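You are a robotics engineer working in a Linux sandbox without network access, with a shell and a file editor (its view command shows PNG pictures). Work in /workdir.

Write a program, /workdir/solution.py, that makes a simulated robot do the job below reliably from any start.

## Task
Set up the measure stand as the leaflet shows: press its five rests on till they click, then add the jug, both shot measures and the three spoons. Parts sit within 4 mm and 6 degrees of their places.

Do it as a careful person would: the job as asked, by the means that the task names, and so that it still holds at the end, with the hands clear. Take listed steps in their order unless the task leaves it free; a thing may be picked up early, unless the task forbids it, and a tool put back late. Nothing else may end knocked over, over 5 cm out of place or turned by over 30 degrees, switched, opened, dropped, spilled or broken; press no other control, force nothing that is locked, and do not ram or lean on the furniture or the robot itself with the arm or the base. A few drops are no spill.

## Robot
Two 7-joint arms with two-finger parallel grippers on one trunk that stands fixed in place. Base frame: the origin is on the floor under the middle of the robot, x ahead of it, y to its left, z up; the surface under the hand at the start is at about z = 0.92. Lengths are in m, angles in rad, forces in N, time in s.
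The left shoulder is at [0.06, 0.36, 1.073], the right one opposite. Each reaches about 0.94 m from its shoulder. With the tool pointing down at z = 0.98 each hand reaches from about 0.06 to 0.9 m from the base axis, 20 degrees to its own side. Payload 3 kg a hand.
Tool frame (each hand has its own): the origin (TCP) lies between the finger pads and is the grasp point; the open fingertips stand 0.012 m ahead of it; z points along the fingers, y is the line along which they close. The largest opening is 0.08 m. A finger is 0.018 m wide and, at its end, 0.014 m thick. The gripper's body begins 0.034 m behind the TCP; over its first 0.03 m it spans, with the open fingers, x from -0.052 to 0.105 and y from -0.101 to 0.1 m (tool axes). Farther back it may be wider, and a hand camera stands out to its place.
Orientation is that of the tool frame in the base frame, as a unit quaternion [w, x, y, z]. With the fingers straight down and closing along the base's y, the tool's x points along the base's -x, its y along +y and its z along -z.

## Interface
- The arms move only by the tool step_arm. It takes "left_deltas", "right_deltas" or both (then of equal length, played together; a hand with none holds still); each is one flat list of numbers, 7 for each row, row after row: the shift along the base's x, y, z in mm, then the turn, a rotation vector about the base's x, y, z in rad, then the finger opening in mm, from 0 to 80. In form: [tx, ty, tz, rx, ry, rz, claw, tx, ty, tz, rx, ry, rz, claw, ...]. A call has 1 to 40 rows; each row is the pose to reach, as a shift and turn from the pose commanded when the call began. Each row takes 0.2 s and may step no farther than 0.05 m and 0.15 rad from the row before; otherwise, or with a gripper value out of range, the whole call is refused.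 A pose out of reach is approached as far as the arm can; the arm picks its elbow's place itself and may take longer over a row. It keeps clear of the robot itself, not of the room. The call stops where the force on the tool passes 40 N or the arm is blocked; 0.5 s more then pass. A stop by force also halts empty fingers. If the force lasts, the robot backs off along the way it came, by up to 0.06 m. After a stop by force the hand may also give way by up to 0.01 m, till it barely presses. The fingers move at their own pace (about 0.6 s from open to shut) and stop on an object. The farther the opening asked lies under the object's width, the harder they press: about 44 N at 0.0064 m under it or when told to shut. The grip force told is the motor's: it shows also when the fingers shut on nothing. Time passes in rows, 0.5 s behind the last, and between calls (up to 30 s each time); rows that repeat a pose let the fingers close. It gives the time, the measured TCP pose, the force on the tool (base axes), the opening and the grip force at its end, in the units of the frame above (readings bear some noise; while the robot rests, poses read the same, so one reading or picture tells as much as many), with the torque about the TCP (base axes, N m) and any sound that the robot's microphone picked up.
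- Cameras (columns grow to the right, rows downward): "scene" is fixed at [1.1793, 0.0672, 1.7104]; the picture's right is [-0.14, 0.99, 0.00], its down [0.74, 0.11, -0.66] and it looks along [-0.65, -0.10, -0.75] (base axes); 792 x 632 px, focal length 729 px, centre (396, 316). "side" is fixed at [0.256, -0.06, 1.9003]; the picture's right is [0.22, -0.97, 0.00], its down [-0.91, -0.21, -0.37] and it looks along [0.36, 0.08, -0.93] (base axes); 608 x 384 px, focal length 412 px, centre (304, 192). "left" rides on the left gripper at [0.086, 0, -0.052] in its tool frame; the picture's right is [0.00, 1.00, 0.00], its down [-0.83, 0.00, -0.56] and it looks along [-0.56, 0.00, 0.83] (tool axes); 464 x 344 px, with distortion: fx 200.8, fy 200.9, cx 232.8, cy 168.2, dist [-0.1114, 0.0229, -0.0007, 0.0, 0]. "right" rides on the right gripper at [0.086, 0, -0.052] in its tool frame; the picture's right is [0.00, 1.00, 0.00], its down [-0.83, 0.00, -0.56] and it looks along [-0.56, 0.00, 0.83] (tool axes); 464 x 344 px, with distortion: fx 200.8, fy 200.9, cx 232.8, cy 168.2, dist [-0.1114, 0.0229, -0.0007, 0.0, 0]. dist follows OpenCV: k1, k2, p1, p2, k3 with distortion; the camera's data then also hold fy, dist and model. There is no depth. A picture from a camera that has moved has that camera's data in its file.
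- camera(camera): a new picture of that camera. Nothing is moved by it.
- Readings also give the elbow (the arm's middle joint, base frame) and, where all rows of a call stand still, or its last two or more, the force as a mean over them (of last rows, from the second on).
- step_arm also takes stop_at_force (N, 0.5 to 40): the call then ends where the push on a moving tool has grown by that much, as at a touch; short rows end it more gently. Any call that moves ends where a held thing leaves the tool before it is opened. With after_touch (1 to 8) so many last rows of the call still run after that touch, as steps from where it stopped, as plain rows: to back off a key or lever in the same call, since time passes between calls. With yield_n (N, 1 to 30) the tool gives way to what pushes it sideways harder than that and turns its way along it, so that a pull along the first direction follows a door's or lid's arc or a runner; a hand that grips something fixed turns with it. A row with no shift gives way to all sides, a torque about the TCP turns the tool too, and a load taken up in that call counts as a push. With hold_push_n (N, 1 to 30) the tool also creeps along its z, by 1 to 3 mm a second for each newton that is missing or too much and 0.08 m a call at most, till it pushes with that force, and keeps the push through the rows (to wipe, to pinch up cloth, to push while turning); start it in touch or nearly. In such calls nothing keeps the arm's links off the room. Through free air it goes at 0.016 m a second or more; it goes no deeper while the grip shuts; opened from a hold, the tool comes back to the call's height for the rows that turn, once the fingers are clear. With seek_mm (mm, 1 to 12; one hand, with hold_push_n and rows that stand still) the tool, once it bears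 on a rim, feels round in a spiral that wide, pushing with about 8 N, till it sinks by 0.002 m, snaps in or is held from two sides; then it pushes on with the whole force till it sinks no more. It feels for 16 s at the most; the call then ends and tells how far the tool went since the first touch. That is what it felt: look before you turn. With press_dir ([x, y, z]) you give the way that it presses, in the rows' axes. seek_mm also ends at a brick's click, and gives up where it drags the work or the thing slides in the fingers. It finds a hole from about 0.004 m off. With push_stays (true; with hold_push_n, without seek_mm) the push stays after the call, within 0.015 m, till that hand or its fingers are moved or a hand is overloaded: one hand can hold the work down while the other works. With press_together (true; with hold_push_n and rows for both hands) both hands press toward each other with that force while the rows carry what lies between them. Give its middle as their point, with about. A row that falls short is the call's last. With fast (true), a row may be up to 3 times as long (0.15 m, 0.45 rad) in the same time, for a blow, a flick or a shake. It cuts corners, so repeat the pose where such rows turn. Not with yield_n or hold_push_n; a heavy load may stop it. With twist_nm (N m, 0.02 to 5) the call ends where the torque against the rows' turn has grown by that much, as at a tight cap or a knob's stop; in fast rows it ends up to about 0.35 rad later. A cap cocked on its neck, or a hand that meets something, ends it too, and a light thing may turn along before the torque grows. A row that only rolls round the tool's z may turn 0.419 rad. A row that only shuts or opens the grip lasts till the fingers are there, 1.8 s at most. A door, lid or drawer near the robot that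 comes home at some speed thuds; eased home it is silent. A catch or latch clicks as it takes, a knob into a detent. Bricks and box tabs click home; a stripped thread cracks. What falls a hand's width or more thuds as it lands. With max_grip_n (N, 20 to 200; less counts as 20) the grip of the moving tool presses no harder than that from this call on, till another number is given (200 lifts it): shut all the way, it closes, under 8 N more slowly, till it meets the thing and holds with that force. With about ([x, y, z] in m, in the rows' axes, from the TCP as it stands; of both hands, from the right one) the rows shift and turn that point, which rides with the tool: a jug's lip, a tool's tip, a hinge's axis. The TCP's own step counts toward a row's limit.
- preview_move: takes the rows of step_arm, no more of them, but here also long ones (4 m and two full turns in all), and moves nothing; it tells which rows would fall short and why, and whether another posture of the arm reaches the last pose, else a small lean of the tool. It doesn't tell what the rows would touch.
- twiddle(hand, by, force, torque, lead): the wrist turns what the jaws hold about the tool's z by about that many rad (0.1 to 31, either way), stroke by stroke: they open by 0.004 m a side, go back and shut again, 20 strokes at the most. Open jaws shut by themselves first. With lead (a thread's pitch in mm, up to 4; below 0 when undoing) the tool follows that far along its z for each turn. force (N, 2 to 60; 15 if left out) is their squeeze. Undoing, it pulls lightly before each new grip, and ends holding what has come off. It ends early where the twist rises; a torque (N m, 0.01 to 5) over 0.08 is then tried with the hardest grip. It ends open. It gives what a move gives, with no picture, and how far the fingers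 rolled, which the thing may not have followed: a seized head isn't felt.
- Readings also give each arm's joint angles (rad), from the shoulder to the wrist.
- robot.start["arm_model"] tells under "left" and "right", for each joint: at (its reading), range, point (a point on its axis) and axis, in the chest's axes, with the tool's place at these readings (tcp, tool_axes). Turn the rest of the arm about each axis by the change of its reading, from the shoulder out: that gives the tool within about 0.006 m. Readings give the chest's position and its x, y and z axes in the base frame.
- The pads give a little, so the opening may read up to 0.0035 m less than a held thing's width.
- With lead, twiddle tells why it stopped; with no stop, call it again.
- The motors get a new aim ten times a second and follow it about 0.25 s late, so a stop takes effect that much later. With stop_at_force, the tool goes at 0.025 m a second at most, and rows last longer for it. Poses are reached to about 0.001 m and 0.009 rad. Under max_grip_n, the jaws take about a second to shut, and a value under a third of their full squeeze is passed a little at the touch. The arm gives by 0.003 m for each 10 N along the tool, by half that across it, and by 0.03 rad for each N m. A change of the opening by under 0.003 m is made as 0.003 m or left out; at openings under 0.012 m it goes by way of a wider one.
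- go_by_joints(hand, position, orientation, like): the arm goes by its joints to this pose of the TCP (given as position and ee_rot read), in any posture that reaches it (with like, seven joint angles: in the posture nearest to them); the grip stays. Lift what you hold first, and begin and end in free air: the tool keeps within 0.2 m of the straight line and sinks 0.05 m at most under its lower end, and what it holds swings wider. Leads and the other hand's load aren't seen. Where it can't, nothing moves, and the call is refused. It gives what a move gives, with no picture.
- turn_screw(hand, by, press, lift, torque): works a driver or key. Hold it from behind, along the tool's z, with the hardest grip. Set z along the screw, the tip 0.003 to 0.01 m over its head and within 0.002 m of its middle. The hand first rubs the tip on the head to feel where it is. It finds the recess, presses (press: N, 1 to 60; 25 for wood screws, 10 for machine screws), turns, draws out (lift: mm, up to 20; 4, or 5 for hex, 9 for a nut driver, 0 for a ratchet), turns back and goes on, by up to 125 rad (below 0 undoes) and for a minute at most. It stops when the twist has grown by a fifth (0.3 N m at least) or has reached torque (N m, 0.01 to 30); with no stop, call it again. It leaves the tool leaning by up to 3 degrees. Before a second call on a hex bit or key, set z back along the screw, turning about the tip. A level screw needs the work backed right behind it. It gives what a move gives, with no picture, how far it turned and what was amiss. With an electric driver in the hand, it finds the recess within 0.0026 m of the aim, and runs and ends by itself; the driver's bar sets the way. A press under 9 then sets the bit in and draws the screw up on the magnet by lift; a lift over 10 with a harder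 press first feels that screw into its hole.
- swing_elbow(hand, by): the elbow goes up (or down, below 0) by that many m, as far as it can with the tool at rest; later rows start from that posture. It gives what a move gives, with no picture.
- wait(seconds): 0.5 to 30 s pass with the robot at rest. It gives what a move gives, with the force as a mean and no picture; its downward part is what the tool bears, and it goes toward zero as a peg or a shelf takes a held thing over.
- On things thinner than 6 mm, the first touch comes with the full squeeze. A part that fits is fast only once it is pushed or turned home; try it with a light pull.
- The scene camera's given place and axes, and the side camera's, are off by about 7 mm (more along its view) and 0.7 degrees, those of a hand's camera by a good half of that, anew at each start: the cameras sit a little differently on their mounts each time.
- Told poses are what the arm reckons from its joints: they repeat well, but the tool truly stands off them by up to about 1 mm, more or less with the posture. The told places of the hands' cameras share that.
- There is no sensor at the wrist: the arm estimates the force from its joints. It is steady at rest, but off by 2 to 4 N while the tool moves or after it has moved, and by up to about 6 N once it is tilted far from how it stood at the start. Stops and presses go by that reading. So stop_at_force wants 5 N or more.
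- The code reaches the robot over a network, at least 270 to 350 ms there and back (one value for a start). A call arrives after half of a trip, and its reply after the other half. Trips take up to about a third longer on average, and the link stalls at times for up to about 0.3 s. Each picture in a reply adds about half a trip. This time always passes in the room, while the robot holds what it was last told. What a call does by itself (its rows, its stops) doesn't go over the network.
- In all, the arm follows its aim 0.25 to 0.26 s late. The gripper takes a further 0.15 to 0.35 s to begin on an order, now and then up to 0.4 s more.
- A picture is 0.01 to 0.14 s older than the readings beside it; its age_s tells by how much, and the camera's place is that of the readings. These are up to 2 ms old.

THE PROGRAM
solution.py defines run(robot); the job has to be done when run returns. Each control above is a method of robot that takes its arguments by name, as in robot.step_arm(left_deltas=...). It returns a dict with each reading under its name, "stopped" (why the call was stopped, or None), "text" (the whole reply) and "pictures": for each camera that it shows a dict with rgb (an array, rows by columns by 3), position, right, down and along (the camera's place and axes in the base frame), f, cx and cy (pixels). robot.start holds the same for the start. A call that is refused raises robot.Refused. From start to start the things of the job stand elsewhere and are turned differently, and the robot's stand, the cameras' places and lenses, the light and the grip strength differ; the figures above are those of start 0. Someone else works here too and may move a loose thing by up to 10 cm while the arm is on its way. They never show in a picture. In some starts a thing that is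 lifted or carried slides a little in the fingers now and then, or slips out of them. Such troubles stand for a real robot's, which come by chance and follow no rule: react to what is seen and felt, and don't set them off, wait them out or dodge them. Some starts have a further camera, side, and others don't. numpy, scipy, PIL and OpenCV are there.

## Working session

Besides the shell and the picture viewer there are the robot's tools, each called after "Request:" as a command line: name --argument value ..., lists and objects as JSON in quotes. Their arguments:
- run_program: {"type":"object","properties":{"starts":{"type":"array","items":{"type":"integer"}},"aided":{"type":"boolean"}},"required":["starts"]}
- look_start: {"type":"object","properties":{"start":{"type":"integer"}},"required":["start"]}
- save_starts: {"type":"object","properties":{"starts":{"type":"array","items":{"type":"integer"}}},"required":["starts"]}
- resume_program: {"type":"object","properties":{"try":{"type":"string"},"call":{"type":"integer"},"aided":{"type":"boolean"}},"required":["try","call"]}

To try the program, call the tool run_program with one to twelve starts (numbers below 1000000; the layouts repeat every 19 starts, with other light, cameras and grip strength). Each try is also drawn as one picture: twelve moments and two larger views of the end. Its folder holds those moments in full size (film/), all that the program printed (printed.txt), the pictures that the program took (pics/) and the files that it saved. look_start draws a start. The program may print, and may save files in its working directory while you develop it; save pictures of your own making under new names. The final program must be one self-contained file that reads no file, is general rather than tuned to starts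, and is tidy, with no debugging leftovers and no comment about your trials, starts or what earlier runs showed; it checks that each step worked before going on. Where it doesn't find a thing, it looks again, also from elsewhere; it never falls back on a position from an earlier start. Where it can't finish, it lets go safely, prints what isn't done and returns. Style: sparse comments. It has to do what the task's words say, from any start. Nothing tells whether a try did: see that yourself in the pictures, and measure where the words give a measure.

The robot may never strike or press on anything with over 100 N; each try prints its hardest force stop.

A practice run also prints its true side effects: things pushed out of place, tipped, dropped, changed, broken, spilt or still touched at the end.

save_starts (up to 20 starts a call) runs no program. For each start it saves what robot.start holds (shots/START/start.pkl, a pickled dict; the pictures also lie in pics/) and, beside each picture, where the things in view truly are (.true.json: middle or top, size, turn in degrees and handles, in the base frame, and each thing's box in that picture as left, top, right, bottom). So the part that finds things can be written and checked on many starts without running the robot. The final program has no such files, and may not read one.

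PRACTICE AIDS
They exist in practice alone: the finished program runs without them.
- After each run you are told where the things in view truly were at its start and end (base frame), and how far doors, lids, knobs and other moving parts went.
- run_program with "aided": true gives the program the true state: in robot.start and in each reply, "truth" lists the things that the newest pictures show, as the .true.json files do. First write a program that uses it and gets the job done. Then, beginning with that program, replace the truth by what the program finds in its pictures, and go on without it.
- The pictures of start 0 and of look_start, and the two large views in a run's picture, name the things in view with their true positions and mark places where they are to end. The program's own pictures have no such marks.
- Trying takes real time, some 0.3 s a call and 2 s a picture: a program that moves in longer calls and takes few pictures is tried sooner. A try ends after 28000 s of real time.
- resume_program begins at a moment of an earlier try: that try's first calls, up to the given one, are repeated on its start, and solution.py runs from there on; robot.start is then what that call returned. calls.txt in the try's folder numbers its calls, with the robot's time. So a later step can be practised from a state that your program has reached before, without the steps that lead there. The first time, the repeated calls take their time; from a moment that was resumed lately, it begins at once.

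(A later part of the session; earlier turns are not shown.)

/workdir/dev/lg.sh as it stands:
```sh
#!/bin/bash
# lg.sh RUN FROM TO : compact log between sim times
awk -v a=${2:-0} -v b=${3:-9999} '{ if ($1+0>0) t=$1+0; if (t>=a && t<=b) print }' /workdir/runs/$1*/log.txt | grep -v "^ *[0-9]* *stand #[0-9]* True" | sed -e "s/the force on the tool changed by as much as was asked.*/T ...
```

```bash
cd /workdir && sed -n 262,345p src/g_parts.py; cat dev/dbg.py dev/lab2.py dev/drop.py dev/flip.py
```

```text
def both_ways(*angles):
    return sorted({sign * angle for angle in angles for sign in (1, -1)}, key=abs)


def round_grips(up, diameter, height, bites):
    """Grips from the upper end of a round part; up is the vertical in the part's frame."""
    lines = [turn(Z * (np.arctan2(up[1], up[0]) + a * DEG))[:3, 1] for a in np.arange(0, 180, 7.5)]
    seats = [((0, 0, height), -Z, line) if up[2] > 0 else ((0, 0, 0), Z, line) for line in lines]
    return [Grips(seats[::2], diameter, diameter + spare, bites, both_ways(0, 12, 24), cost=cost, exact=up[2] > 0)
            for spare, cost in ((13, 0), (7, 1))] + [
        Grips(seats, diameter, diameter + 11, (min(bites[0], 15),), both_ways(30, 35, 42), exact=False),
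        Grips(seats[::2], diameter, diameter + 11, (11, 8), both_ways(0, 20), both_ways(14, 24), 3, False)]


def loose_grips(up, points, closing, width, bites, rolls=(0,), cost=0):
    """Grips from above along this line of closing, for a part that lies any way up."""
    seats = [(point, unit(np.cross(closing, np.cross(closing, up))), closing) for point in points]
    return [Grips(seats, width, width + spare, bites, both_ways(0, 10, 20, 26, 31, 36), rolls, cost + tight, False)
            for spare, tight in ((12, 0), (6, 1))]


def lying_grips(up, diameter, heights):
    """Across a round part that lies on its side."""
    across = turn(Z * np.arctan2(up[1], up[0]))[:3, 1]
    return loose_grips(up, [(0, 0, height) for height in heights], across, diameter, (6.3, 5, 3.7))


def fork_grips(up):
    return [Grips([((0, 0, 37.9), -Z, Y)], 5.8, 18, (11,), both_ways(0, 10, 20))] + lying_grips(up, 16.9, (15, 22, 8))


def cup_grips(diameter, height, bites):
    """A short cup that lies on its side may also be taken by its two ends."""
    def grips(up):
        found = round_grips(up, diameter, height, bites) + lying_grips(up, diameter, (height / 2, height - 7))
        if abs(up[2]) < 0.5 and height < 60:
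            found += loose_grips(up, [(0, 0, height / 2)], Z, height, (6.3, 3.7), cost=3)
        return found

    return grips


def handle_rest_grips(up):
    side, along = Y * np.sign(up[1] + 1e-9), (0, 9, -9, 18, -18, 30, -30)
    flat = [(7 * side + (x, 0, 17), -side, Z) for x in along[:5]]
    boss = [(away * side + (0, 0, 33.9), -Z, -np.cross(side, Z)) for away in (9.7, 11.5)]
    return [Grips([((0, 0, 33.9), -Z, Y)], 14, 26, (17, 14), both_ways(0, 10, 20)),
            Grips(flat, 33.9, 46, (12, 8, 5), both_ways(0, 12, 24), exact=False),
            Grips(flat, 33.9, 41, (12, 8, 5), both_ways(0, 12, 24), both_ways(0, 11), cost=1, exact=False),
            Grips(boss, 28, 33, (5.2,), (62, 67, 72), exact=False),
            *loose_grips(up, [(x, 0, 15) for x in along], Y, 14, (0, -5), both_ways(0, 15))]


def spoon_grips(radius, depth):
    """The handle by its edges, or by its faces if it lies on edge; a spoon that lies face down also by its dome."""
    def grips(up):
        handle = [(0, radius + along, depth - 0.7) for along in (12.5, 17, 22, 32, 42, 52, 62)]
        dome = [((0, 0, depth - 1.8), Z, turn(Z * a * DEG)[:3, 0]) for a in (0, 20, -20)]
        found = [Grips([(point, -Z, X) for point in handle[:3]], 14.6, 23, (8, 6.3, 4.6),
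                       both_ways(0, 6, 12), both_ways(0, 8, 14, 17, 20))]
        found += loose_grips(up, handle, X, 14.6, (8, 5), both_ways(0, 15))
        if abs(up[0]) > 0.4:
            top = unit(up * (X + Z))
            found.append(Grips([(point, -top, np.cross(Y, top)) for point in handle], 1.4, 24, (4, 1), both_ways(0, 15), exact=False))
        if up[2] < -0.9:
            found += [Grips(dome, 2 * radius, 2 * radius + spare, (0,), (0,), cost=cost, exact=False)
                      for spare, cost in ((11, 3), (6, 4))]
            found.append(Grips([(point, Z, X) for point in handle[3:]], 14.6, 26, (8, 6), both_ways(40, 47), cost=-2, exact=False))
        return found

    return grips


def bar_spoon_grips(up):
    """The shaft; to roll it over, the disc at its end."""
    top = unit(up * (X + Z))
    found = [Grips([((0, along, 0), -Z, X)], 3.6, 18, (7, 5), both_ways(0, 8), both_ways(0, 12), abs(along) / 20)
             for along in (5, -20, 30)]
    found += [Grips([((0, along, 0), -top, np.cross(Y, top))], 3.6, 18, (7, 4.5), (0,), both_ways(0, 15), abs(along) / 15, False)
              for along in (5, -20, 30, -45, 60)]
    return found + [Grips([((0, 135.8, 0) + top * 12.8, -top, Y)], 2, 14, (8.5,), both_ways(15, 28, 35), cost=2, exact=False)]


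import pickle as _pk, time as _time, functools as _ft, traceback as _tb
_CAP=2100; _SHOTS=[]; _J=[None]; _TAG=['']; _T0=_time.time()
_TN={'fork rest':'brass fork rest','handle rest':'notched handle rest','small cup':'small spoon cup','large cup':'large spoon cup','tablespoon':'measuring tablespoon','teaspoon':'measuring teaspoon','bar spoon':'bar spoon','single measure':'single shot measure','double measure':'double shot measure','jug':'measuring jug'}
_LOG=open('log.txt','w')
def L(*a):
    print('%4.0f'%_J[0].rig.reply['time'],*a,file=_LOG,flush=True)
_print=print
def print(*a,**k):
    _print(*a,**k)
    if not k: _print('!!!!',*a,file=_LOG,flush=True)
def ps(T): return 'None' if T is None else '(%.1f %.1f %.1f y%.1f t%.1f)'%(*(T[:3,3]*1000),yaw_of(T)/DEG,tilt_of(T)/DEG)
def rel(T): return None if T is None else inv(_J[0].stand)@T
_cam=[None]
def _look(self,hand):
    arm=self.arms[hand]; r=self.robot.camera(camera=hand); picture=r['pictures'][hand]; _cam[0]=r.get('truth')
    v=View(picture,hand,arm.pose,arm.gap,self.mounts); v.idx=len(_SHOTS); J=_J[0]
    d=dict(picture); d['rgb']=cv2.imencode('.png',np.ascontiguousarray(d['rgb']))[1]
    _SHOTS.append(dict(d,hand=hand,tcp=v.tool[:3,3].copy(),R=v.tool[:3,:3].copy(),gap=v.gap,mounts={k:m.copy() for k,m in self.mounts.items()},tag=_TAG[0],truth=_cam[0],stand=J.stand,board=J.board,anchor=J.anchor,parts=[(p.pose,p.done) for p in J.parts]))
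    return v
Rig.look=_look
def terr(part,pose=None):
    pose=part.pose if pose is None else pose
    if not _cam[0] or pose is None: return ''
    c=[t for t in _cam[0] if t['name']==_TN[part.name]]
    if not c: return 'notruth'
    t=min(c,key=lambda t:np.linalg.norm(part.middle(pose)-t['centre']))
    return 'err%s ty%s tt%s'%(np.round((part.middle(pose)-t['centre'])*1000).astype(int).tolist(),t['yaw'],t['tilt'])
def _wrap(cls,name,before=None,after=None,tag=False):
    f=getattr(cls,name)
    @_ft.wraps(f)
    def g(self,*a,**k):
        old=_TAG[0]
        if tag: _TAG[0]=name+(':'+(a[0].part.name if hasattr(a[0],'part') else a[0].name) if a and (hasattr(a[0],'part') or hasattr(a[0],'name')) else '')
        c=before(self,*a,**k) if before else None
        try: r=f(self,*a,**k)
        finally: _TAG[0]=old
        if after: after(self,r,c,*a,**k)
        return r
    setattr(cls,name,g)
_ji=Job.__init__
def _jinit(self,robot): _ji(self,robot); _J[0]=self
Job.__init__=_jinit
def _call(self,r,c,name,**k):
    if r['time']>_CAP: raise RuntimeError('time cap')
    hand='left' if 'left_deltas' in k else 'right'; a=self.arms[hand]
    if r[hand+'_elbow'][2]<_EL[0]-0.01: _EL[0]=r[hand+'_elbow'][2]; L('  ELBOW',hand,r[hand+'_elbow'])
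    if r.get('stopped') or r.get('heard') or 'hold_push_n' in k:
        L('    .',hand[0],{x:y for x,y in k.items() if 'deltas' not in x and x!='press_dir'},ps(rel(a.pose@DOWN)),'F',r[hand+'_force'],(r['stopped'] or '').split(': ',1)[-1][:70],r.get('heard') or '',[v for x,v in r.items() if 'went' in x] or '')
_wrap(Rig,'call',None,_call)
_wrap(Bench,'find_stand',None,lambda s,r,c,arm,**k:L('stand',arm.hand,ps(s.stand),'%.2f'%_SC[-1][1],np.round(offset(np.eye(4),s.rig.mounts[arm.hand])*1000,1)),True)
_wrap(Bench,'take_stock',None,None,True)
_wrap(Bench,'find_missing',lambda s,w:L('MISSING',w.name,[p.name for p in s.parts if p.pose is None]),None,True)
_wrap(Bench,'search',None,lambda s,r,c,*a:L('search #%d'%len(_SHOTS),'board',ps(rel(s.board)),' '.join(p.name[:2]+'?'*(p.pose is None) for p in s.parts if not p.done)))
_SC=[]; _EL=[1.2]
_ag=agreement
def agreement(shape,pose,views):
    a=_ag(shape,pose,views); _SC.append((shape,a)); return a
def _best(shape): return max([a for s,a in _SC if s is shape] or [-1])
def _ast(s,p):
    if p.pose is None: return ''
    a=p.astray(p.pose,s.stand); return 'astray %.1f %.1f'%(a[0]*1000,a[1]/DEG) if a[0]<.03 else ''
def _exa(s,r,c,part,arm,**k):
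    L('examine'+'?'*bool(k),part.name,arm.hand[0],'#%d'%len(_SHOTS),'%.2f'%_best(part.shape),ps(rel(part.pose)),terr(part),_ast(s,part))
_wrap(Bench,'examine',lambda *a,**k:_SC.clear(),_exa,True)
_wrap(Bench,'lose',lambda s,p:L('LOSE',p.name,'%.2f'%_best(p.shape)))
_wrap(Bench,'follow_stand',lambda s,v:(s.stand,_SC.__len__()),lambda s,r,c,v:L('  stand #%d'%len(_SHOTS),r,'%.2f'%_SC[-1][1],ps(inv(c[0])@s.stand)))
def _pl(s,plan):
    g=plan.part.pose@plan.hold
    if plan.goal is None: L('SHOVE',plan.part.name,plan.arm.hand[0],ps(rel(g@DOWN)),np.round((plan.outcome-plan.part.pose)[:2,3]*1000)); return
    L('FINAL' if plan.final else 'MOVE',plan.part.name,plan.arm.hand[0],'c%.1f'%plan.cost,ps(rel(g@DOWN)),'->',ps(rel(plan.goal@plan.hold@DOWN)),'w%.0f/%.0f'%(plan.width*1000,plan.opening*1000),'r%.0f'%(distance(plan.goal,plan.outcome)[1]/DEG))
_wrap(Job,'transfer',_pl,None,True); _wrap(Job,'shove',_pl,None,True)
_wrap(Job,'approach',None,None,True); _wrap(Job,'check_hold',None,None,True)
_wrap(Job,'put_aside',lambda s,p:L('ASIDE' if p.arm.loaded else 'FELL',p.part.name,ps(rel(p.arm.pose@inv(p.hold)))))
_wrap(Arm,'unwind',lambda a:L('UNWIND',a.hand,a.reading('joint angles').round(1)),lambda a,r,c:L('  ->',a.reading('joint angles').round(1)))
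_wrap(Part,'tumbled',lambda *a:_time.process_time(),lambda p,r,c,g,v,sp,rad:L('  tumbled',p.name,'#%d'%len(_SHOTS),rad,'%.2f'%r[0],ps(rel(r[1])),terr(p,r[1]),'%.0fs'%(_time.process_time()-c)))
_wrap(Bench,'recheck',None,lambda s,r,c,p,v,*a:p.done or L('  DOUBT',p.name,'%.2f'%_SC[-1][1],a))
_wrap(Part,'seems_gone',None,lambda p,r,c,v:L('  hover #%d'%len(_SHOTS),'GONE' if r else '','%.2f'%_SC[-1][1],terr(p)) if r or _SC[-1][1]<0.3 else None)
def _held(p,r,c,v):
    a=[x[1] for x in _SC[c:]]; e=terr(p)
    if r is not None or (e[:3]=='err' and max(map(abs,eval(e[3:e.index(']')+1])))>3): L('  held #%d'%len(_SHOTS),'gap %.1f'%(v.gap*1000),'%.2f/%.2f'%(a[0],max(a[1:])),e,'SLID t%.0f '%(tilt_of(r)/DEG)+terr(p,r) if r is not None else '')
_wrap(Part,'slid',lambda p,v:len(_SC),_held)
_sd=Job.set_down
def _setd(arm,seat):
    r=_sd(arm,seat)
    if r>0.004: L('  down',np.round((arm.pose-seat)[:3,3]*1000,1))
    return r
Job.set_down=staticmethod(_setd)
_wrap(Job,'press',None,lambda s,r,c,pl,seat:L('  pressed',np.round((pl.arm.pose-seat)[:3,3]*1000,1),pl.arm.reading('force')[2]))
def _insp(s,r,c):
    L('inspect #%d'%len(_SHOTS),' | '.join('%s %s %.2f'%(p.name[:3],'ok' if p.done else 'NO',_best(p.shape)) for p in s.parts if not p.clicks))
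_wrap(Job,'inspect',lambda *a,**k:_SC.clear(),_insp,True)
_cf=Arm.can_follow
def _canf(self,w):
    r=_cf(self,w)
    if not r:
        try: L('  PREVIEW',self.hand,ps(rel(w[-1]@DOWN)),len(self.path(w,0.2,0.6)),[l for l in self.rig.robot.preview_move(**self.rows(self.path(w,0.2,0.6)))['text'].split('\n') if not l.startswith(('left_','right_','chest','time'))])
        except Exception as e: L('  PREVIEW refused',e)
    return r
Arm.can_follow=_canf
_wrap(Part,'right_way_round',None,lambda p,r,c,f,*a:L('  SENSE',p.name,'#%d'%len(_SHOTS),'%.2f t%.0f -> %.2f t%.0f'%(f[0],tilt_of(f[1])/DEG,r[0],tilt_of(r[1])/DEG)))
_wrap(Job,'tamp',lambda s,p:L('TAMP',p.name),None,True)
_wrap(Job,'ease_in',lambda s,p,seat:L('  EASE'),lambda s,r,c,pl,seat:L('  eased',np.round((pl.arm.pose-seat)[:3,3]*1000,1)))
_wrap(Job,'choose',lambda s,p:_time.process_time(),lambda s,r,c,p:_time.process_time()-c>15 and L('  choose %.0fs'%(_time.process_time()-c)))
_run=run
def run(robot):
    try: _run(robot)
    except Exception: print(_tb.format_exc()[-900:])
    finally:
        L('end real %.0f cpu %.0f pics %d'%(_time.time()-_T0,_time.process_time(),len(_SHOTS))); _pk.dump(_SHOTS,open('shots.pkl','wb'))

_RNG=np.random.default_rng(int(_time.time()*1e6)%2**32); _CAP=2400; _FORCED=set()
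def _truth(part):
    c=[t for t in _cam[0] or [] if t['name']==_TN[part.name]]
    return c[0] if c else None
def _force(job,part,extra):
    for _ in range(7):
        try:
            if part.pose is None: job.find_missing(part); continue
            if not part.seen_by:
                job.examine(part,job.nearest_arm(part.middle())); t=_truth(part)
                if t and t['tilt']>150: return True
                continue
            pl=job.planner(part); pl.arms=[(a,p) for a,p in pl.arms if a in part.seen_by]
            picks=pl.holds(part,part.pose,extra)
            plans=pl.to_table(part,part.pose,picks,-Z,50*DEG) or pl.to_table(part,part.pose,picks,-Z,70*DEG)
            if not plans:
                plans=pl.moves(part,part.pose)
                if not plans: return False
            plan=plans[_RNG.integers(min(len(plans),4))]
            job.get_ready(plan.arm); job.check_reach(plan); job.transfer(plan); part.fell=True
        except Trouble as e: print(f"forcing {part.name}: {e}")
    return False
_adv=Job.advance
def _adv2(job,part):
    k=job.parts.index(part)
    if k in (5,6) and k not in _FORCED and part.pose is not None:
        _FORCED.add(k); r=(19.9,13.9)[k-5]; d=(21,14)[k-5]; L('=== SCENARIO',part.name)
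        if _force(job,part,[Grips([((0,r+a,d-.7),-Z,X) for a in (17,26,36)],14.6,23,(7,),both_ways(30,40,46),exact=False)]):
            L('=== FORCED'); job.lose(part); part.last_pose=shift(*_RNG.uniform(-.03,.03,2),0)@part.last_pose
        return
    return _adv(job,part)
Job.advance=_adv2

_DROPPED={}; _RNG=np.random.default_rng(int(_time.time()*1e6)%2**32); _PDROP=0.45; _CAP=2700
_carry=Job.carry
def _carry2(self,plan):
    part=plan.part
    if plan.final and part not in _DROPPED and part.name in _WHICH:
        _DROPPED[part]=1
        if _RNG.random()<_PDROP:
            arm=plan.arm; space,load=self.space(part),part.load(plan.hold,plan.width)
            way=arm.path(space.route(arm,arm.pose,space.above(plan.goal@plan.hold,0.012,load),load))
            arm.send(way[:max(int(_RNG.uniform(0.15,1.1)*len(way)),1)])
            L('DROP injected'); arm.set_fingers(min(arm.gap+0.007,0.08)); arm.set_fingers(0)
            if arm.empty: raise Trouble('it slipped out of the fingers')
            arm.loaded=True
    _carry(self,plan)
Job.carry=_carry2
_WHICH=set(_TN)-{'jug'}

_ts=Job.take_stock
def _flips(job):
    _ts(job)
    if _RNG.random()>0.25: return
    global _PDROP; _PDROP=0.15; L('MODE flip')
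    part=job.parts[[8,8,3][_RNG.integers(3)]]
    try:
        for up,basin in ((Z,0),(X,part.basins[1]),(-Z,part.basins[0])):
            for _ in range(3):
                pl=job.planner(part); plan=pl.to_table(part,part.pose,pl.picks(part,part.pose),up,basin)
                if not plan: raise Trouble('no flip plan')
                if plan[0].arm in part.seen_by: break
                job.examine(part,plan[0].arm)
            job.get_ready(plan[0].arm); job.transfer(plan[0]); part.fell=True
        job.examine(part,plan[0].arm)
    except Exception as e: L('FLIP failed',repr(e))
Job.take_stock=_flips
```

```bash
cd /workdir && cat dev/t_tum.py dev/t_perch.py; cat dev/brief.sh dev/sum.sh; ls runs | tail -15
```

```text
import sys,time; sys.path.insert(0,'/workdir/dev'); sys.path.insert(0,'/workdir')
from dv import *
from tn import TN
import pickle
class FakeRobot: start=pickle.load(open('/workdir/shots/0/start.pkl','rb'))
def restore(s):
    j=Job(FakeRobot); j.stand,j.anchor,j.board=s['stand'],s['anchor'],s['board']
    for p,(pose,done) in zip(j.parts,s['parts']): p.pose,p.done=pose,done
    return j
def desc(pl):
    if pl.goal is None: return 'SHOVE%s(%.1f)'%(pl.arm.hand[0],pl.cost)
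    a=pl.part.pose@pl.hold; b=pl.goal@pl.hold
    return '%s %s%s(%.1f w%d l%d>%d r%d)'%(pl.part.name,'F' if pl.final else 'M',pl.arm.hand[0],pl.cost,pl.width*1000,tilt_of(a@DOWN)/DEG,tilt_of(b@DOWN)/DEG,distance(pl.goal,pl.outcome)[1]/DEG)
def case(a):
    run,k,idx=a; V=views(run,idx); j=restore(V[0].s); part=j.parts[k]; part.fell=True
    t=[t for s in V for t in s.s['truth'] if t['name']==TN[part.name]][0]
    guess=part.pose if part.pose is not None else j.stand@part.place
    part.pose=None
    guess=shift(np.array(t['centre'])+[0.015,-0.02,0]-part.middle(guess))@guess
    W=[v.without([],[(STAND,j.stand),*((o.shape,o.pose) for o in j.known())]) for v in V]
    t0=time.time(); sc,pose=part.tumbled(guess,W,j.space(),0.05); part.pose=pose; t1=time.time()
    sc2,pose=part.locate(j.unhidden(V,part),j.ground(),j.space(part)); part.pose=pose
    try: pl=desc(j.choose(part))
    except Trouble as e: pl=e
    print(run,part.name,'%.2f %.2f'%(sc,sc2),np.round((part.middle()-t['centre'])*1000),'tilt %.0f/%d'%(tilt_of(pose)/DEG,t['tilt']),'%.0fs %.0fs'%(t1-t0,time.time()-t1),pl,flush=True)
    return [show(v,[(part.shape,pose)],size=(440,300),pad=25) for v in V[:3]]
if __name__=='__main__':
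    from multiprocessing import Pool
    C=eval(sys.argv[1])
    grid(sum(Pool(2).map(case,C,1),[]),3,'/workdir/v/a.png',1)
from t_tum import *
for run,k,idx in eval(sys.argv[1]):
    V=views(run,idx); j=restore(V[0].s); part=j.parts[k]; part.fell=True
    t=[t for s in V for t in s.s['truth'] if t['name']==TN[part.name]][0]
    sc,pose=part.locate(j.unhidden(V,part),j.ground(),j.space(part)); part.pose=pose
    print(run,part.name,'%.2f'%sc,np.round((part.middle()-t['centre'])*1000),'tilt %.0f/%d'%(tilt_of(pose)/DEG,t['tilt']),'roll %.2f'%pose[2,0])
    for p in j.parts[:5]: p.pose,p.done=j.stand@p.place,True
    for _ in range(4):
        t0=time.time()
        try: pl=j.choose(part)
        except Trouble as e: print(e); break
        print('    ',desc(pl),ps(inv(j.stand)@pl.outcome),'%.0fs'%(time.time()-t0))
        if pl.final: break
        pl.part.pose=pl.outcome
#!/bin/bash
# brief.sh RUN from to
W=200 /workdir/dev/lg.sh $1 $2 $3 | grep -v "search #\|stand #\|TOUCH\|LOSE\|MISSING\|SENSE\|tumbled\|pressed\|snap\|^ *[0-9]* *->" | sed -e 's/\([0-9]\)\.[0-9]\([ )]\)/\1\2/g; s/tablespoon/tbsp/; s/teaspoon/tsp/; s/ measure//; s/ ty[-0-9]*//; s/the held thing left.*/LEFT/' | cut -c1-${WW:-120}
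#!/bin/bash
# sum.sh RUN : troubles and oddities per start
for d in /workdir/runs/$1*; do echo "== $(basename $d) $(tail -1 $d/log.txt) T$(grep -c 'FINAL\|MOVE\|SHOVE' $d/log.txt)"; grep "^!!!!\|DOUBT\|EASE\|LOSE\|ELBOW\|choose\|limit\|Error" $d/log.txt | grep -v "stand is set up" | sed -e 's/^!!!! //; s/^ *//' | cut -c1-${W:-70} | uniq | head -${N:-8} | tr '\n' ';'; echo; done
017_start76
017_start77
017_start78
017_start79
018_start72
019_start80
019_start81
019_start82
019_start83
019_start84
019_start85
019_start86
019_start87
019_start88
019_start89
```

```bash
cd /workdir && export OMP_NUM_THREADS=1 && grep -n "tablespoon" runs/019_start83/log.txt | head -3; WW=150 dev/brief.sh 019_start83 1050 1520 | head -70
```

```text
93:1032 === SCENARIO tablespoon
94:1051 examine tablespoon l #127 0.74 (-52.4 185.8 1.7 y3.9 t12.5) err[1, 0, -1] ty-86.0 tt12 
95:1051 MOVE tablespoon l c1.8 (-55.8 231.0 18.9 y-85.8 t20.1) -> (-300.6 209.1 18.2 y-86.0 t19.1) w15/27 r1
1051 ex tbsp l #127 0.74 (-52 185 1 y3 t12) err[1, 0, -1] tt12 
1051 MOVE tbsp l c1 (-55 231 18 y-85 t20) -> (-300 209 18 y-86 t19) w15/27 r1
1095 ex tbsp l #132 0.70 (-297 162 1 y3 t12) err[1, -1, -1] tt12 
1095 MOVE tbsp l c0 (-300 207 17 y-86 t1) -> (-300 208 15 y-86 t0) w15/27 r0
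1133 ex tbsp l #137 0.70 (-298 163 1 y2 t12) err[1, 0, -1] tt12 
1133 MOVE tbsp l c0 (-300 208 16 y-87 t1) -> (-307 204 15 y-27 t0) w15/27 r0
1172 ex tbsp l #142 0.78 (-269 182 1 y62 t12) err[0, -1, -1] tt12 
1194 ex tbsp r #145 0.77 (-268 183 1 y62 t12) err[1, 0, -1] tt12 
1194 FINAL tbsp r c5 (-301 199 20 y154 t13) -> (35 -102 50 y90 t15) w15/23 r0
1219     . r {} (-296 194 41 y153 t13) F [-0.9, -0.4, 1.5] LEFT
1219 FELL tbsp (-263 176 21 y61 t12)
!!!! The tbsp: it slipped out of the fingers
1256 ex? tbsp l #153 0.80 (-278 181 1 y62 t12) err[1, 0, -1] tt12 
1277 ex tbsp r #156 0.79 (-278 183 2 y62 t12) err[1, 1, -1] tt12 
1277 FINAL tbsp r c6 (-317 200 22 y156 t16) -> (34 -98 52 y91 t20) w15/23 r0
1302 FELL tbsp (-278 183 22 y62 t12)
!!!! The tbsp: it slipped out of the fingers
1341 ex? tbsp l #164 0.57 (40 152 28 y160 t63) err[390, -75, 31] tt69 
!!!! The tbsp: there is no room to take hold of it
1355 ex tbsp l #167 0.49 None  
1395 ex? tbsp r #174 0.54 (-91 63 2 y-158 t61) err[271, -162, -14] tt69 
1395 SHOVE tbsp r (-70 33 28 y105 t0) [-19.  -5.]
1412   hover #175 GONE 0.05 err[271, -162, -14] tt69
!!!! The tbsp: it is not where it was
1423 ex tbsp r #178 0.57 (-63 63 44 y-153 t114) err[268, -162, 43] tt69 
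1423 MOVE tbsp r c10 (-94 -13 75 y25 t51) -> (-341 194 60 y-145 t66) w15/27 r44
1434   hover #179  0.25 err[268, -162, 43] tt69
!!!! The tbsp: the fingers missed it
1458 ex tbsp r #182 0.57 (-57 65 42 y142 t108) err[287, -155, 7] tt69 
1458 SHOVE tbsp r (-69 38 28 y90 t0) [20.  0.]
1478   hover #183 GONE 0.11 err[287, -155, 7] tt69
!!!! The tbsp: it is not where it was
1488 ex tbsp r #186 0.56 (-53 74 38 y141 t107) err[289, -147, 3] tt69 
1488 SHOVE tbsp r (-66 46 45 y90 t0) [20.  0.]
1508   hover #187 GONE 0.13 err[289, -147, 3] tt69
!!!! The tbsp: it is not where it was
1518 ex tbsp r #190 0.58 (-53 72 38 y146 t106) err[288, -151, 6] tt69 
1518 SHOVE tbsp r (-66 42 28 y90 t0) [-20.   0.]
```

```bash
cd /workdir && cat src/c_vision.py | sed -n 1,212p
```

```text
# ---------------------------------------------------------------- pictures

FOCAL, MIDDLE, SIZE = 200.0, np.array([260.0, 182.0]), (520, 364)
TABLE = 0.92
AREA, CELL, GRID = np.array([[0.15, -0.75], [1.05, 0.85]]), 2 * MM, (450, 800)


class View:
    """A hand camera's picture, undistorted and white-balanced."""

    def __init__(self, picture, hand, tool, gap, mounts):
        self.hand, self.tool, self.gap, self.mounts = hand, tool, gap, mounts
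        axes = np.c_[picture["right"], picture["down"], picture["along"]]
        self.told = shift(picture["position"])
        self.told[:3, :3] = Rotation.from_matrix(axes).as_matrix()
        lens = np.array([[picture["f"], 0, picture["cx"]],
                         [0, picture.get("fy", picture["f"]), picture["cy"]], [0, 0, 1]])
        ideal = np.array([[FOCAL, 0, MIDDLE[0]], [0, FOCAL, MIDDLE[1]], [0, 0, 1]])
        u, v = cv2.initUndistortRectifyMap(lens, np.array(picture.get("dist", [0.0] * 5), float),
                                           None, ideal, SIZE, cv2.CV_32F)
        rgb = np.ascontiguousarray(picture["rgb"], np.float32)
        rgb = cv2.remap(rgb, u, v, cv2.INTER_CUBIC, borderMode=cv2.BORDER_REPLICATE)
        rows, columns = picture["rgb"].shape[:2]
        self.framed = (u > 2) & (u < columns - 3) & (v > 2) & (v < rows - 3)
        self.framed[[0, -1]] = self.framed[:, [0, -1]] = False
        self.framed[int(MIDDLE[1] + 0.72 * FOCAL):] = False
        self.clear = self.framed & ~grow(self.cover([apply(tool, solid) for solid in finger_solids(gap)]), 3)
        self.rgb, self.cache = np.clip(rgb, 0, 255) / self._white(rgb), {}

    def without(self, solids, outlines=(), colour=None):
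        """The view less what these solids cover, the edges of these (shape, pose) pairs and what has this colour."""
        lines = grow(self.tone(colour) > 0.5, 1) if colour else np.zeros(SIZE[::-1], bool)
        for shape, pose in outlines:
            u, v = np.round(Contour(shape, pose, self, 1.0).uv).astype(int).T
            lines[v, u] = True
        view = copy.copy(self)
        view.cache = {}
        view.clear = self.clear & ~grow(self.cover(solids), 2) & ~grow(lines, 1)
        return view

    def _white(self, rgb):
        pixels = rgb[::3, ::3][self.clear[::3, ::3]]
        pale = pixels[pixels.min(1) >= np.percentile(pixels.min(1), 70)]
        return np.maximum(np.median(pale, 0), 30).astype(np.float32)

    @property
    def pose(self):
        return self.told @ self.mounts[self.hand]

    def project(self, points):
        seen = apply(inv(self.pose), points)
        return FOCAL * seen[..., :2] / np.maximum(seen[..., 2:], 0.005) + MIDDLE

    def cover(self, solids):
        mask = np.zeros(SIZE[::-1], np.uint8)
        for solid in solids:
            if apply(inv(self.pose), solid)[:, 2].min() > 0.005:
                hull = cv2.convexHull(np.clip(self.project(solid), -4000, 4000).astype(np.float32))
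                cv2.fillConvexPoly(mask, np.round(hull * 8).astype(np.int32), 1, shift=3)
        return mask > 0

    def from_above(self, image, height):
        """An image laid out on a level plane, and how much it counts there."""
        camera = inv(self.pose)
        lens = np.array([[FOCAL, 0, MIDDLE[0]], [0, FOCAL, MIDDLE[1]], [0, 0, 1]])
        plane = lens @ np.c_[camera[:3, 1] * CELL, camera[:3, 0] * CELL, apply(camera, [*AREA[0], height])]
        rays = np.dstack([*np.meshgrid(*(np.arange(n) for n in SIZE)), np.ones(SIZE[::-1])]) @ np.linalg.inv(lens).T
        weight = (ramp(-unit(rays) @ self.pose[2, :3], 0.5, 0.75) * self.clear).astype(np.float32)
        return [cv2.warpPerspective(a, plane, GRID[::-1], flags=cv2.INTER_LINEAR | cv2.WARP_INVERSE_MAP)
                for a in (image, weight)]

    def tone(self, colour):
        """How well each pixel has this colour, from 0 to 1."""
        if colour not in self.cache:
            r, g, b = cv2.GaussianBlur(self.rgb, (0, 0), 0.7).transpose(2, 0, 1)
            self.cache[colour] = COLOURS[colour](r, g, b).astype(np.float32)
        return self.cache[colour]

    def slope(self, colour):
        """A tone's gradient (with no colour, the edges of any kind) and whether the pixel is clear."""
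        if ("slope", colour) not in self.cache:
            if colour:
                field = np.dstack(gradient(self.tone(colour), 1.2)) * 3.5
            else:
                field = edge_field(self.rgb)
            self.cache["slope", colour] = np.dstack([field * self.clear[..., None], self.clear]).astype(np.float32)
        return self.cache["slope", colour]


def grow(mask, pixels):
    return cv2.dilate(mask.astype(np.uint8), np.ones((2 * pixels + 1, 2 * pixels + 1), np.uint8)) > 0


def gradient(image, blur):
    image = cv2.GaussianBlur(image, (0, 0), blur)
    return [cv2.Sobel(image, -1, *d, scale=0.125) for d in ((1, 0), (0, 1))]


def edge_field(rgb):
    """Edges of either sign, as vectors of twice their normal's angle."""
    gx, gy = gradient(rgb, 0.6)
    mean = np.full((1, 3), 1 / 3, np.float32)
    along, across = cv2.transform(gx * gx - gy * gy, mean), cv2.transform(2 * gx * gy, mean)
    field = np.dstack([along, across]) / (cv2.magnitude(along, across) + 0.025 ** 2)[..., None]
    return cv2.GaussianBlur(field, (0, 0), 0.7)


def ramp(value, zero, one):
    return np.clip((value - zero) / (one - zero), 0, 1)


COLOURS = {
    "dark": lambda r, g, b: 3 * (1 - r),
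    "black": lambda r, g, b: ramp(g, 0.55, 0.38) * ramp((r + 0.05) / (b + 0.05), 1.33, 1.16),
    "brass": lambda r, g, b: ramp((g - b) / (r + 0.05), 0.255, 0.34) * ramp(r - b, 0.1, 0.2),
    "glitter": lambda r, g, b: ramp(np.sqrt(np.abs(cv2.cornerMinEigenVal(np.ascontiguousarray(g), 3))), 0.004, 0.02),
    "walnut": lambda r, g, b: ramp((r + 0.02) / (g + 0.02), 1.12, 1.25) * ramp(g, 0.65, 0.5),
    "beech": lambda r, g, b: ramp((r + 0.02) / (b + 0.02), 1.3, 1.5) * ramp(g, 0.35, 0.5),
}


def pick(image, uv):
    """The pixels nearest to these places."""
    u = np.clip((uv[..., 0] + 0.5).astype(np.int32), 0, SIZE[0] - 1)
    v = np.clip((uv[..., 1] + 0.5).astype(np.int32), 0, SIZE[1] - 1)
    return image[v, u]


def sample(image, uv):
    uv = uv.astype(np.float32)
    return cv2.remap(image, uv[..., 0], uv[..., 1], cv2.INTER_LINEAR)


class Contour:
    """Where a shape's edges should be in a view: points, pixels and outward normals."""

    def __init__(self, shape, pose, view, spacing=3.0, masked=True):
        camera = view.pose
        relative = inv(camera) @ pose
        points, tangents, signs = shape.edges(relative, spacing / FOCAL)
        seen, tangents = apply(relative, points), tangents @ relative[:3, :3].T
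        depth = np.maximum(seen[:, 2:], 0.005)
        flat = seen[:, :2] / depth
        along = unit(tangents[:, :2] - flat * tangents[:, 2:])
        normal = np.c_[along[:, 1], -along[:, 0]]
        uv = FOCAL * flat + MIDDLE
        keep = pick(view.clear if masked else view.framed, uv) & (seen[:, 2] > 0.02)
        self.uv, self.normal, self.signs, self.seen, self.points = uv, normal, signs, seen, apply(camera, seen)
        self.pull_seen = FOCAL * np.c_[normal, -(normal * flat).sum(1)] / depth
        self.pull = self.pull_seen @ camera[:3, :3].T
        self.keep(keep)

    def keep(self, which):
        for name, values in list(vars(self).items()):
            setattr(self, name, values[which])

    def search(self, view, reach, colour=None):
        """How far out along each normal the picture's edge lies (px), and how clear it is."""
        steps = np.arange(-reach - 1.5, reach + 1.6, 0.5)
        line = self.uv[:, None] + steps[:, None] * self.normal[:, None]
        side = self.normal[:, None, ::-1] * [1, -1]
        image = view.tone(colour) if colour else view.rgb
        profile = sum(sample(image, line + k * side) for k in (-1, 0, 1)) / 3
        change = profile[:, :-2] - profile[:, 2:]
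        edge = change * self.signs[:, None] * 0.3 if colour else np.sqrt((change ** 2).mean(2))
        edge = np.maximum(edge, 0) * pick(view.clear, line[:, 1:-1])
        before, peak, after = edge[:, :-2], edge[:, 1:-1], edge[:, 2:]
        strength = peak / (peak + 0.04) * (peak > before) * (peak >= after) * (peak > 0.012)
        best = np.argmax(strength * np.exp(-0.7 * (steps[2:-2] / reach) ** 2), 1)
        at = np.arange(len(best)), best
        bend = np.minimum(before[at] - 2 * peak[at] + after[at], -1e-6)
        return steps[2:-2][best] + np.clip(0.25 * (before[at] - after[at]) / bend, -0.3, 0.3), strength[at]


def spread(turns, shifts):
    return np.r_[np.broadcast_to(turns, 3) * DEG, np.broadcast_to(shifts, 3) * MM]


def fit(shape, pose, views, slack, reaches=(4, 3, 2, 2, 1.5), colour=None, calibrate=False, prior=None, axes=np.eye(3)):
    """Moves a pose till the shape's edges lie on the pictures' edges.

    slack is how far it may stray from the prior, in these axes; with calibrate the cameras' mounts are fitted too.
    """
    prior = pose if prior is None else prior
    hands = sorted({v.hand for v in views}) if calibrate else []
    stiffness = np.diag(np.r_[slack, np.tile(spread(0.5, (4, 4, 8)), len(hands))] ** -2.0)
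    both = np.kron(np.eye(2), axes)
    stiffness[:6, :6] = both @ stiffness[:6, :6] @ both.T
    for reach in reaches:
        strayed = np.concatenate([offset(prior, pose)] + [offset(np.eye(4), views[0].mounts[h]) for h in hands])
        normal, pull = stiffness.copy(), -stiffness @ strayed
        for view in views:
            contour = Contour(shape, pose, view)
            if len(contour.uv) < 4:
                continue
            gap, strength = contour.search(view, reach, colour)
            weight = strength ** 2 / (1 + (gap / (0.45 * reach)) ** 2) ** 2
            rows = np.zeros((len(gap), len(stiffness)))
            rows[:, :6] = np.c_[np.cross(contour.points - pose[:3, 3], contour.pull), contour.pull]
            if calibrate:
                at = 6 + 6 * hands.index(view.hand)
                rows[:, at:at + 6] = -np.c_[np.cross(contour.seen, contour.pull_seen), contour.pull_seen]
            normal += (rows.T * weight) @ rows
            pull += (rows.T * weight) @ gap
        step = np.linalg.solve(normal, pull)
        pose = nudge(pose, step[:6])
        for i, hand in enumerate(hands):
            mounts = views[0].mounts
            mounts[hand] = mounts[hand] @ nudge(np.eye(4), step[6 + 6 * i:12 + 6 * i])
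    return pose
```

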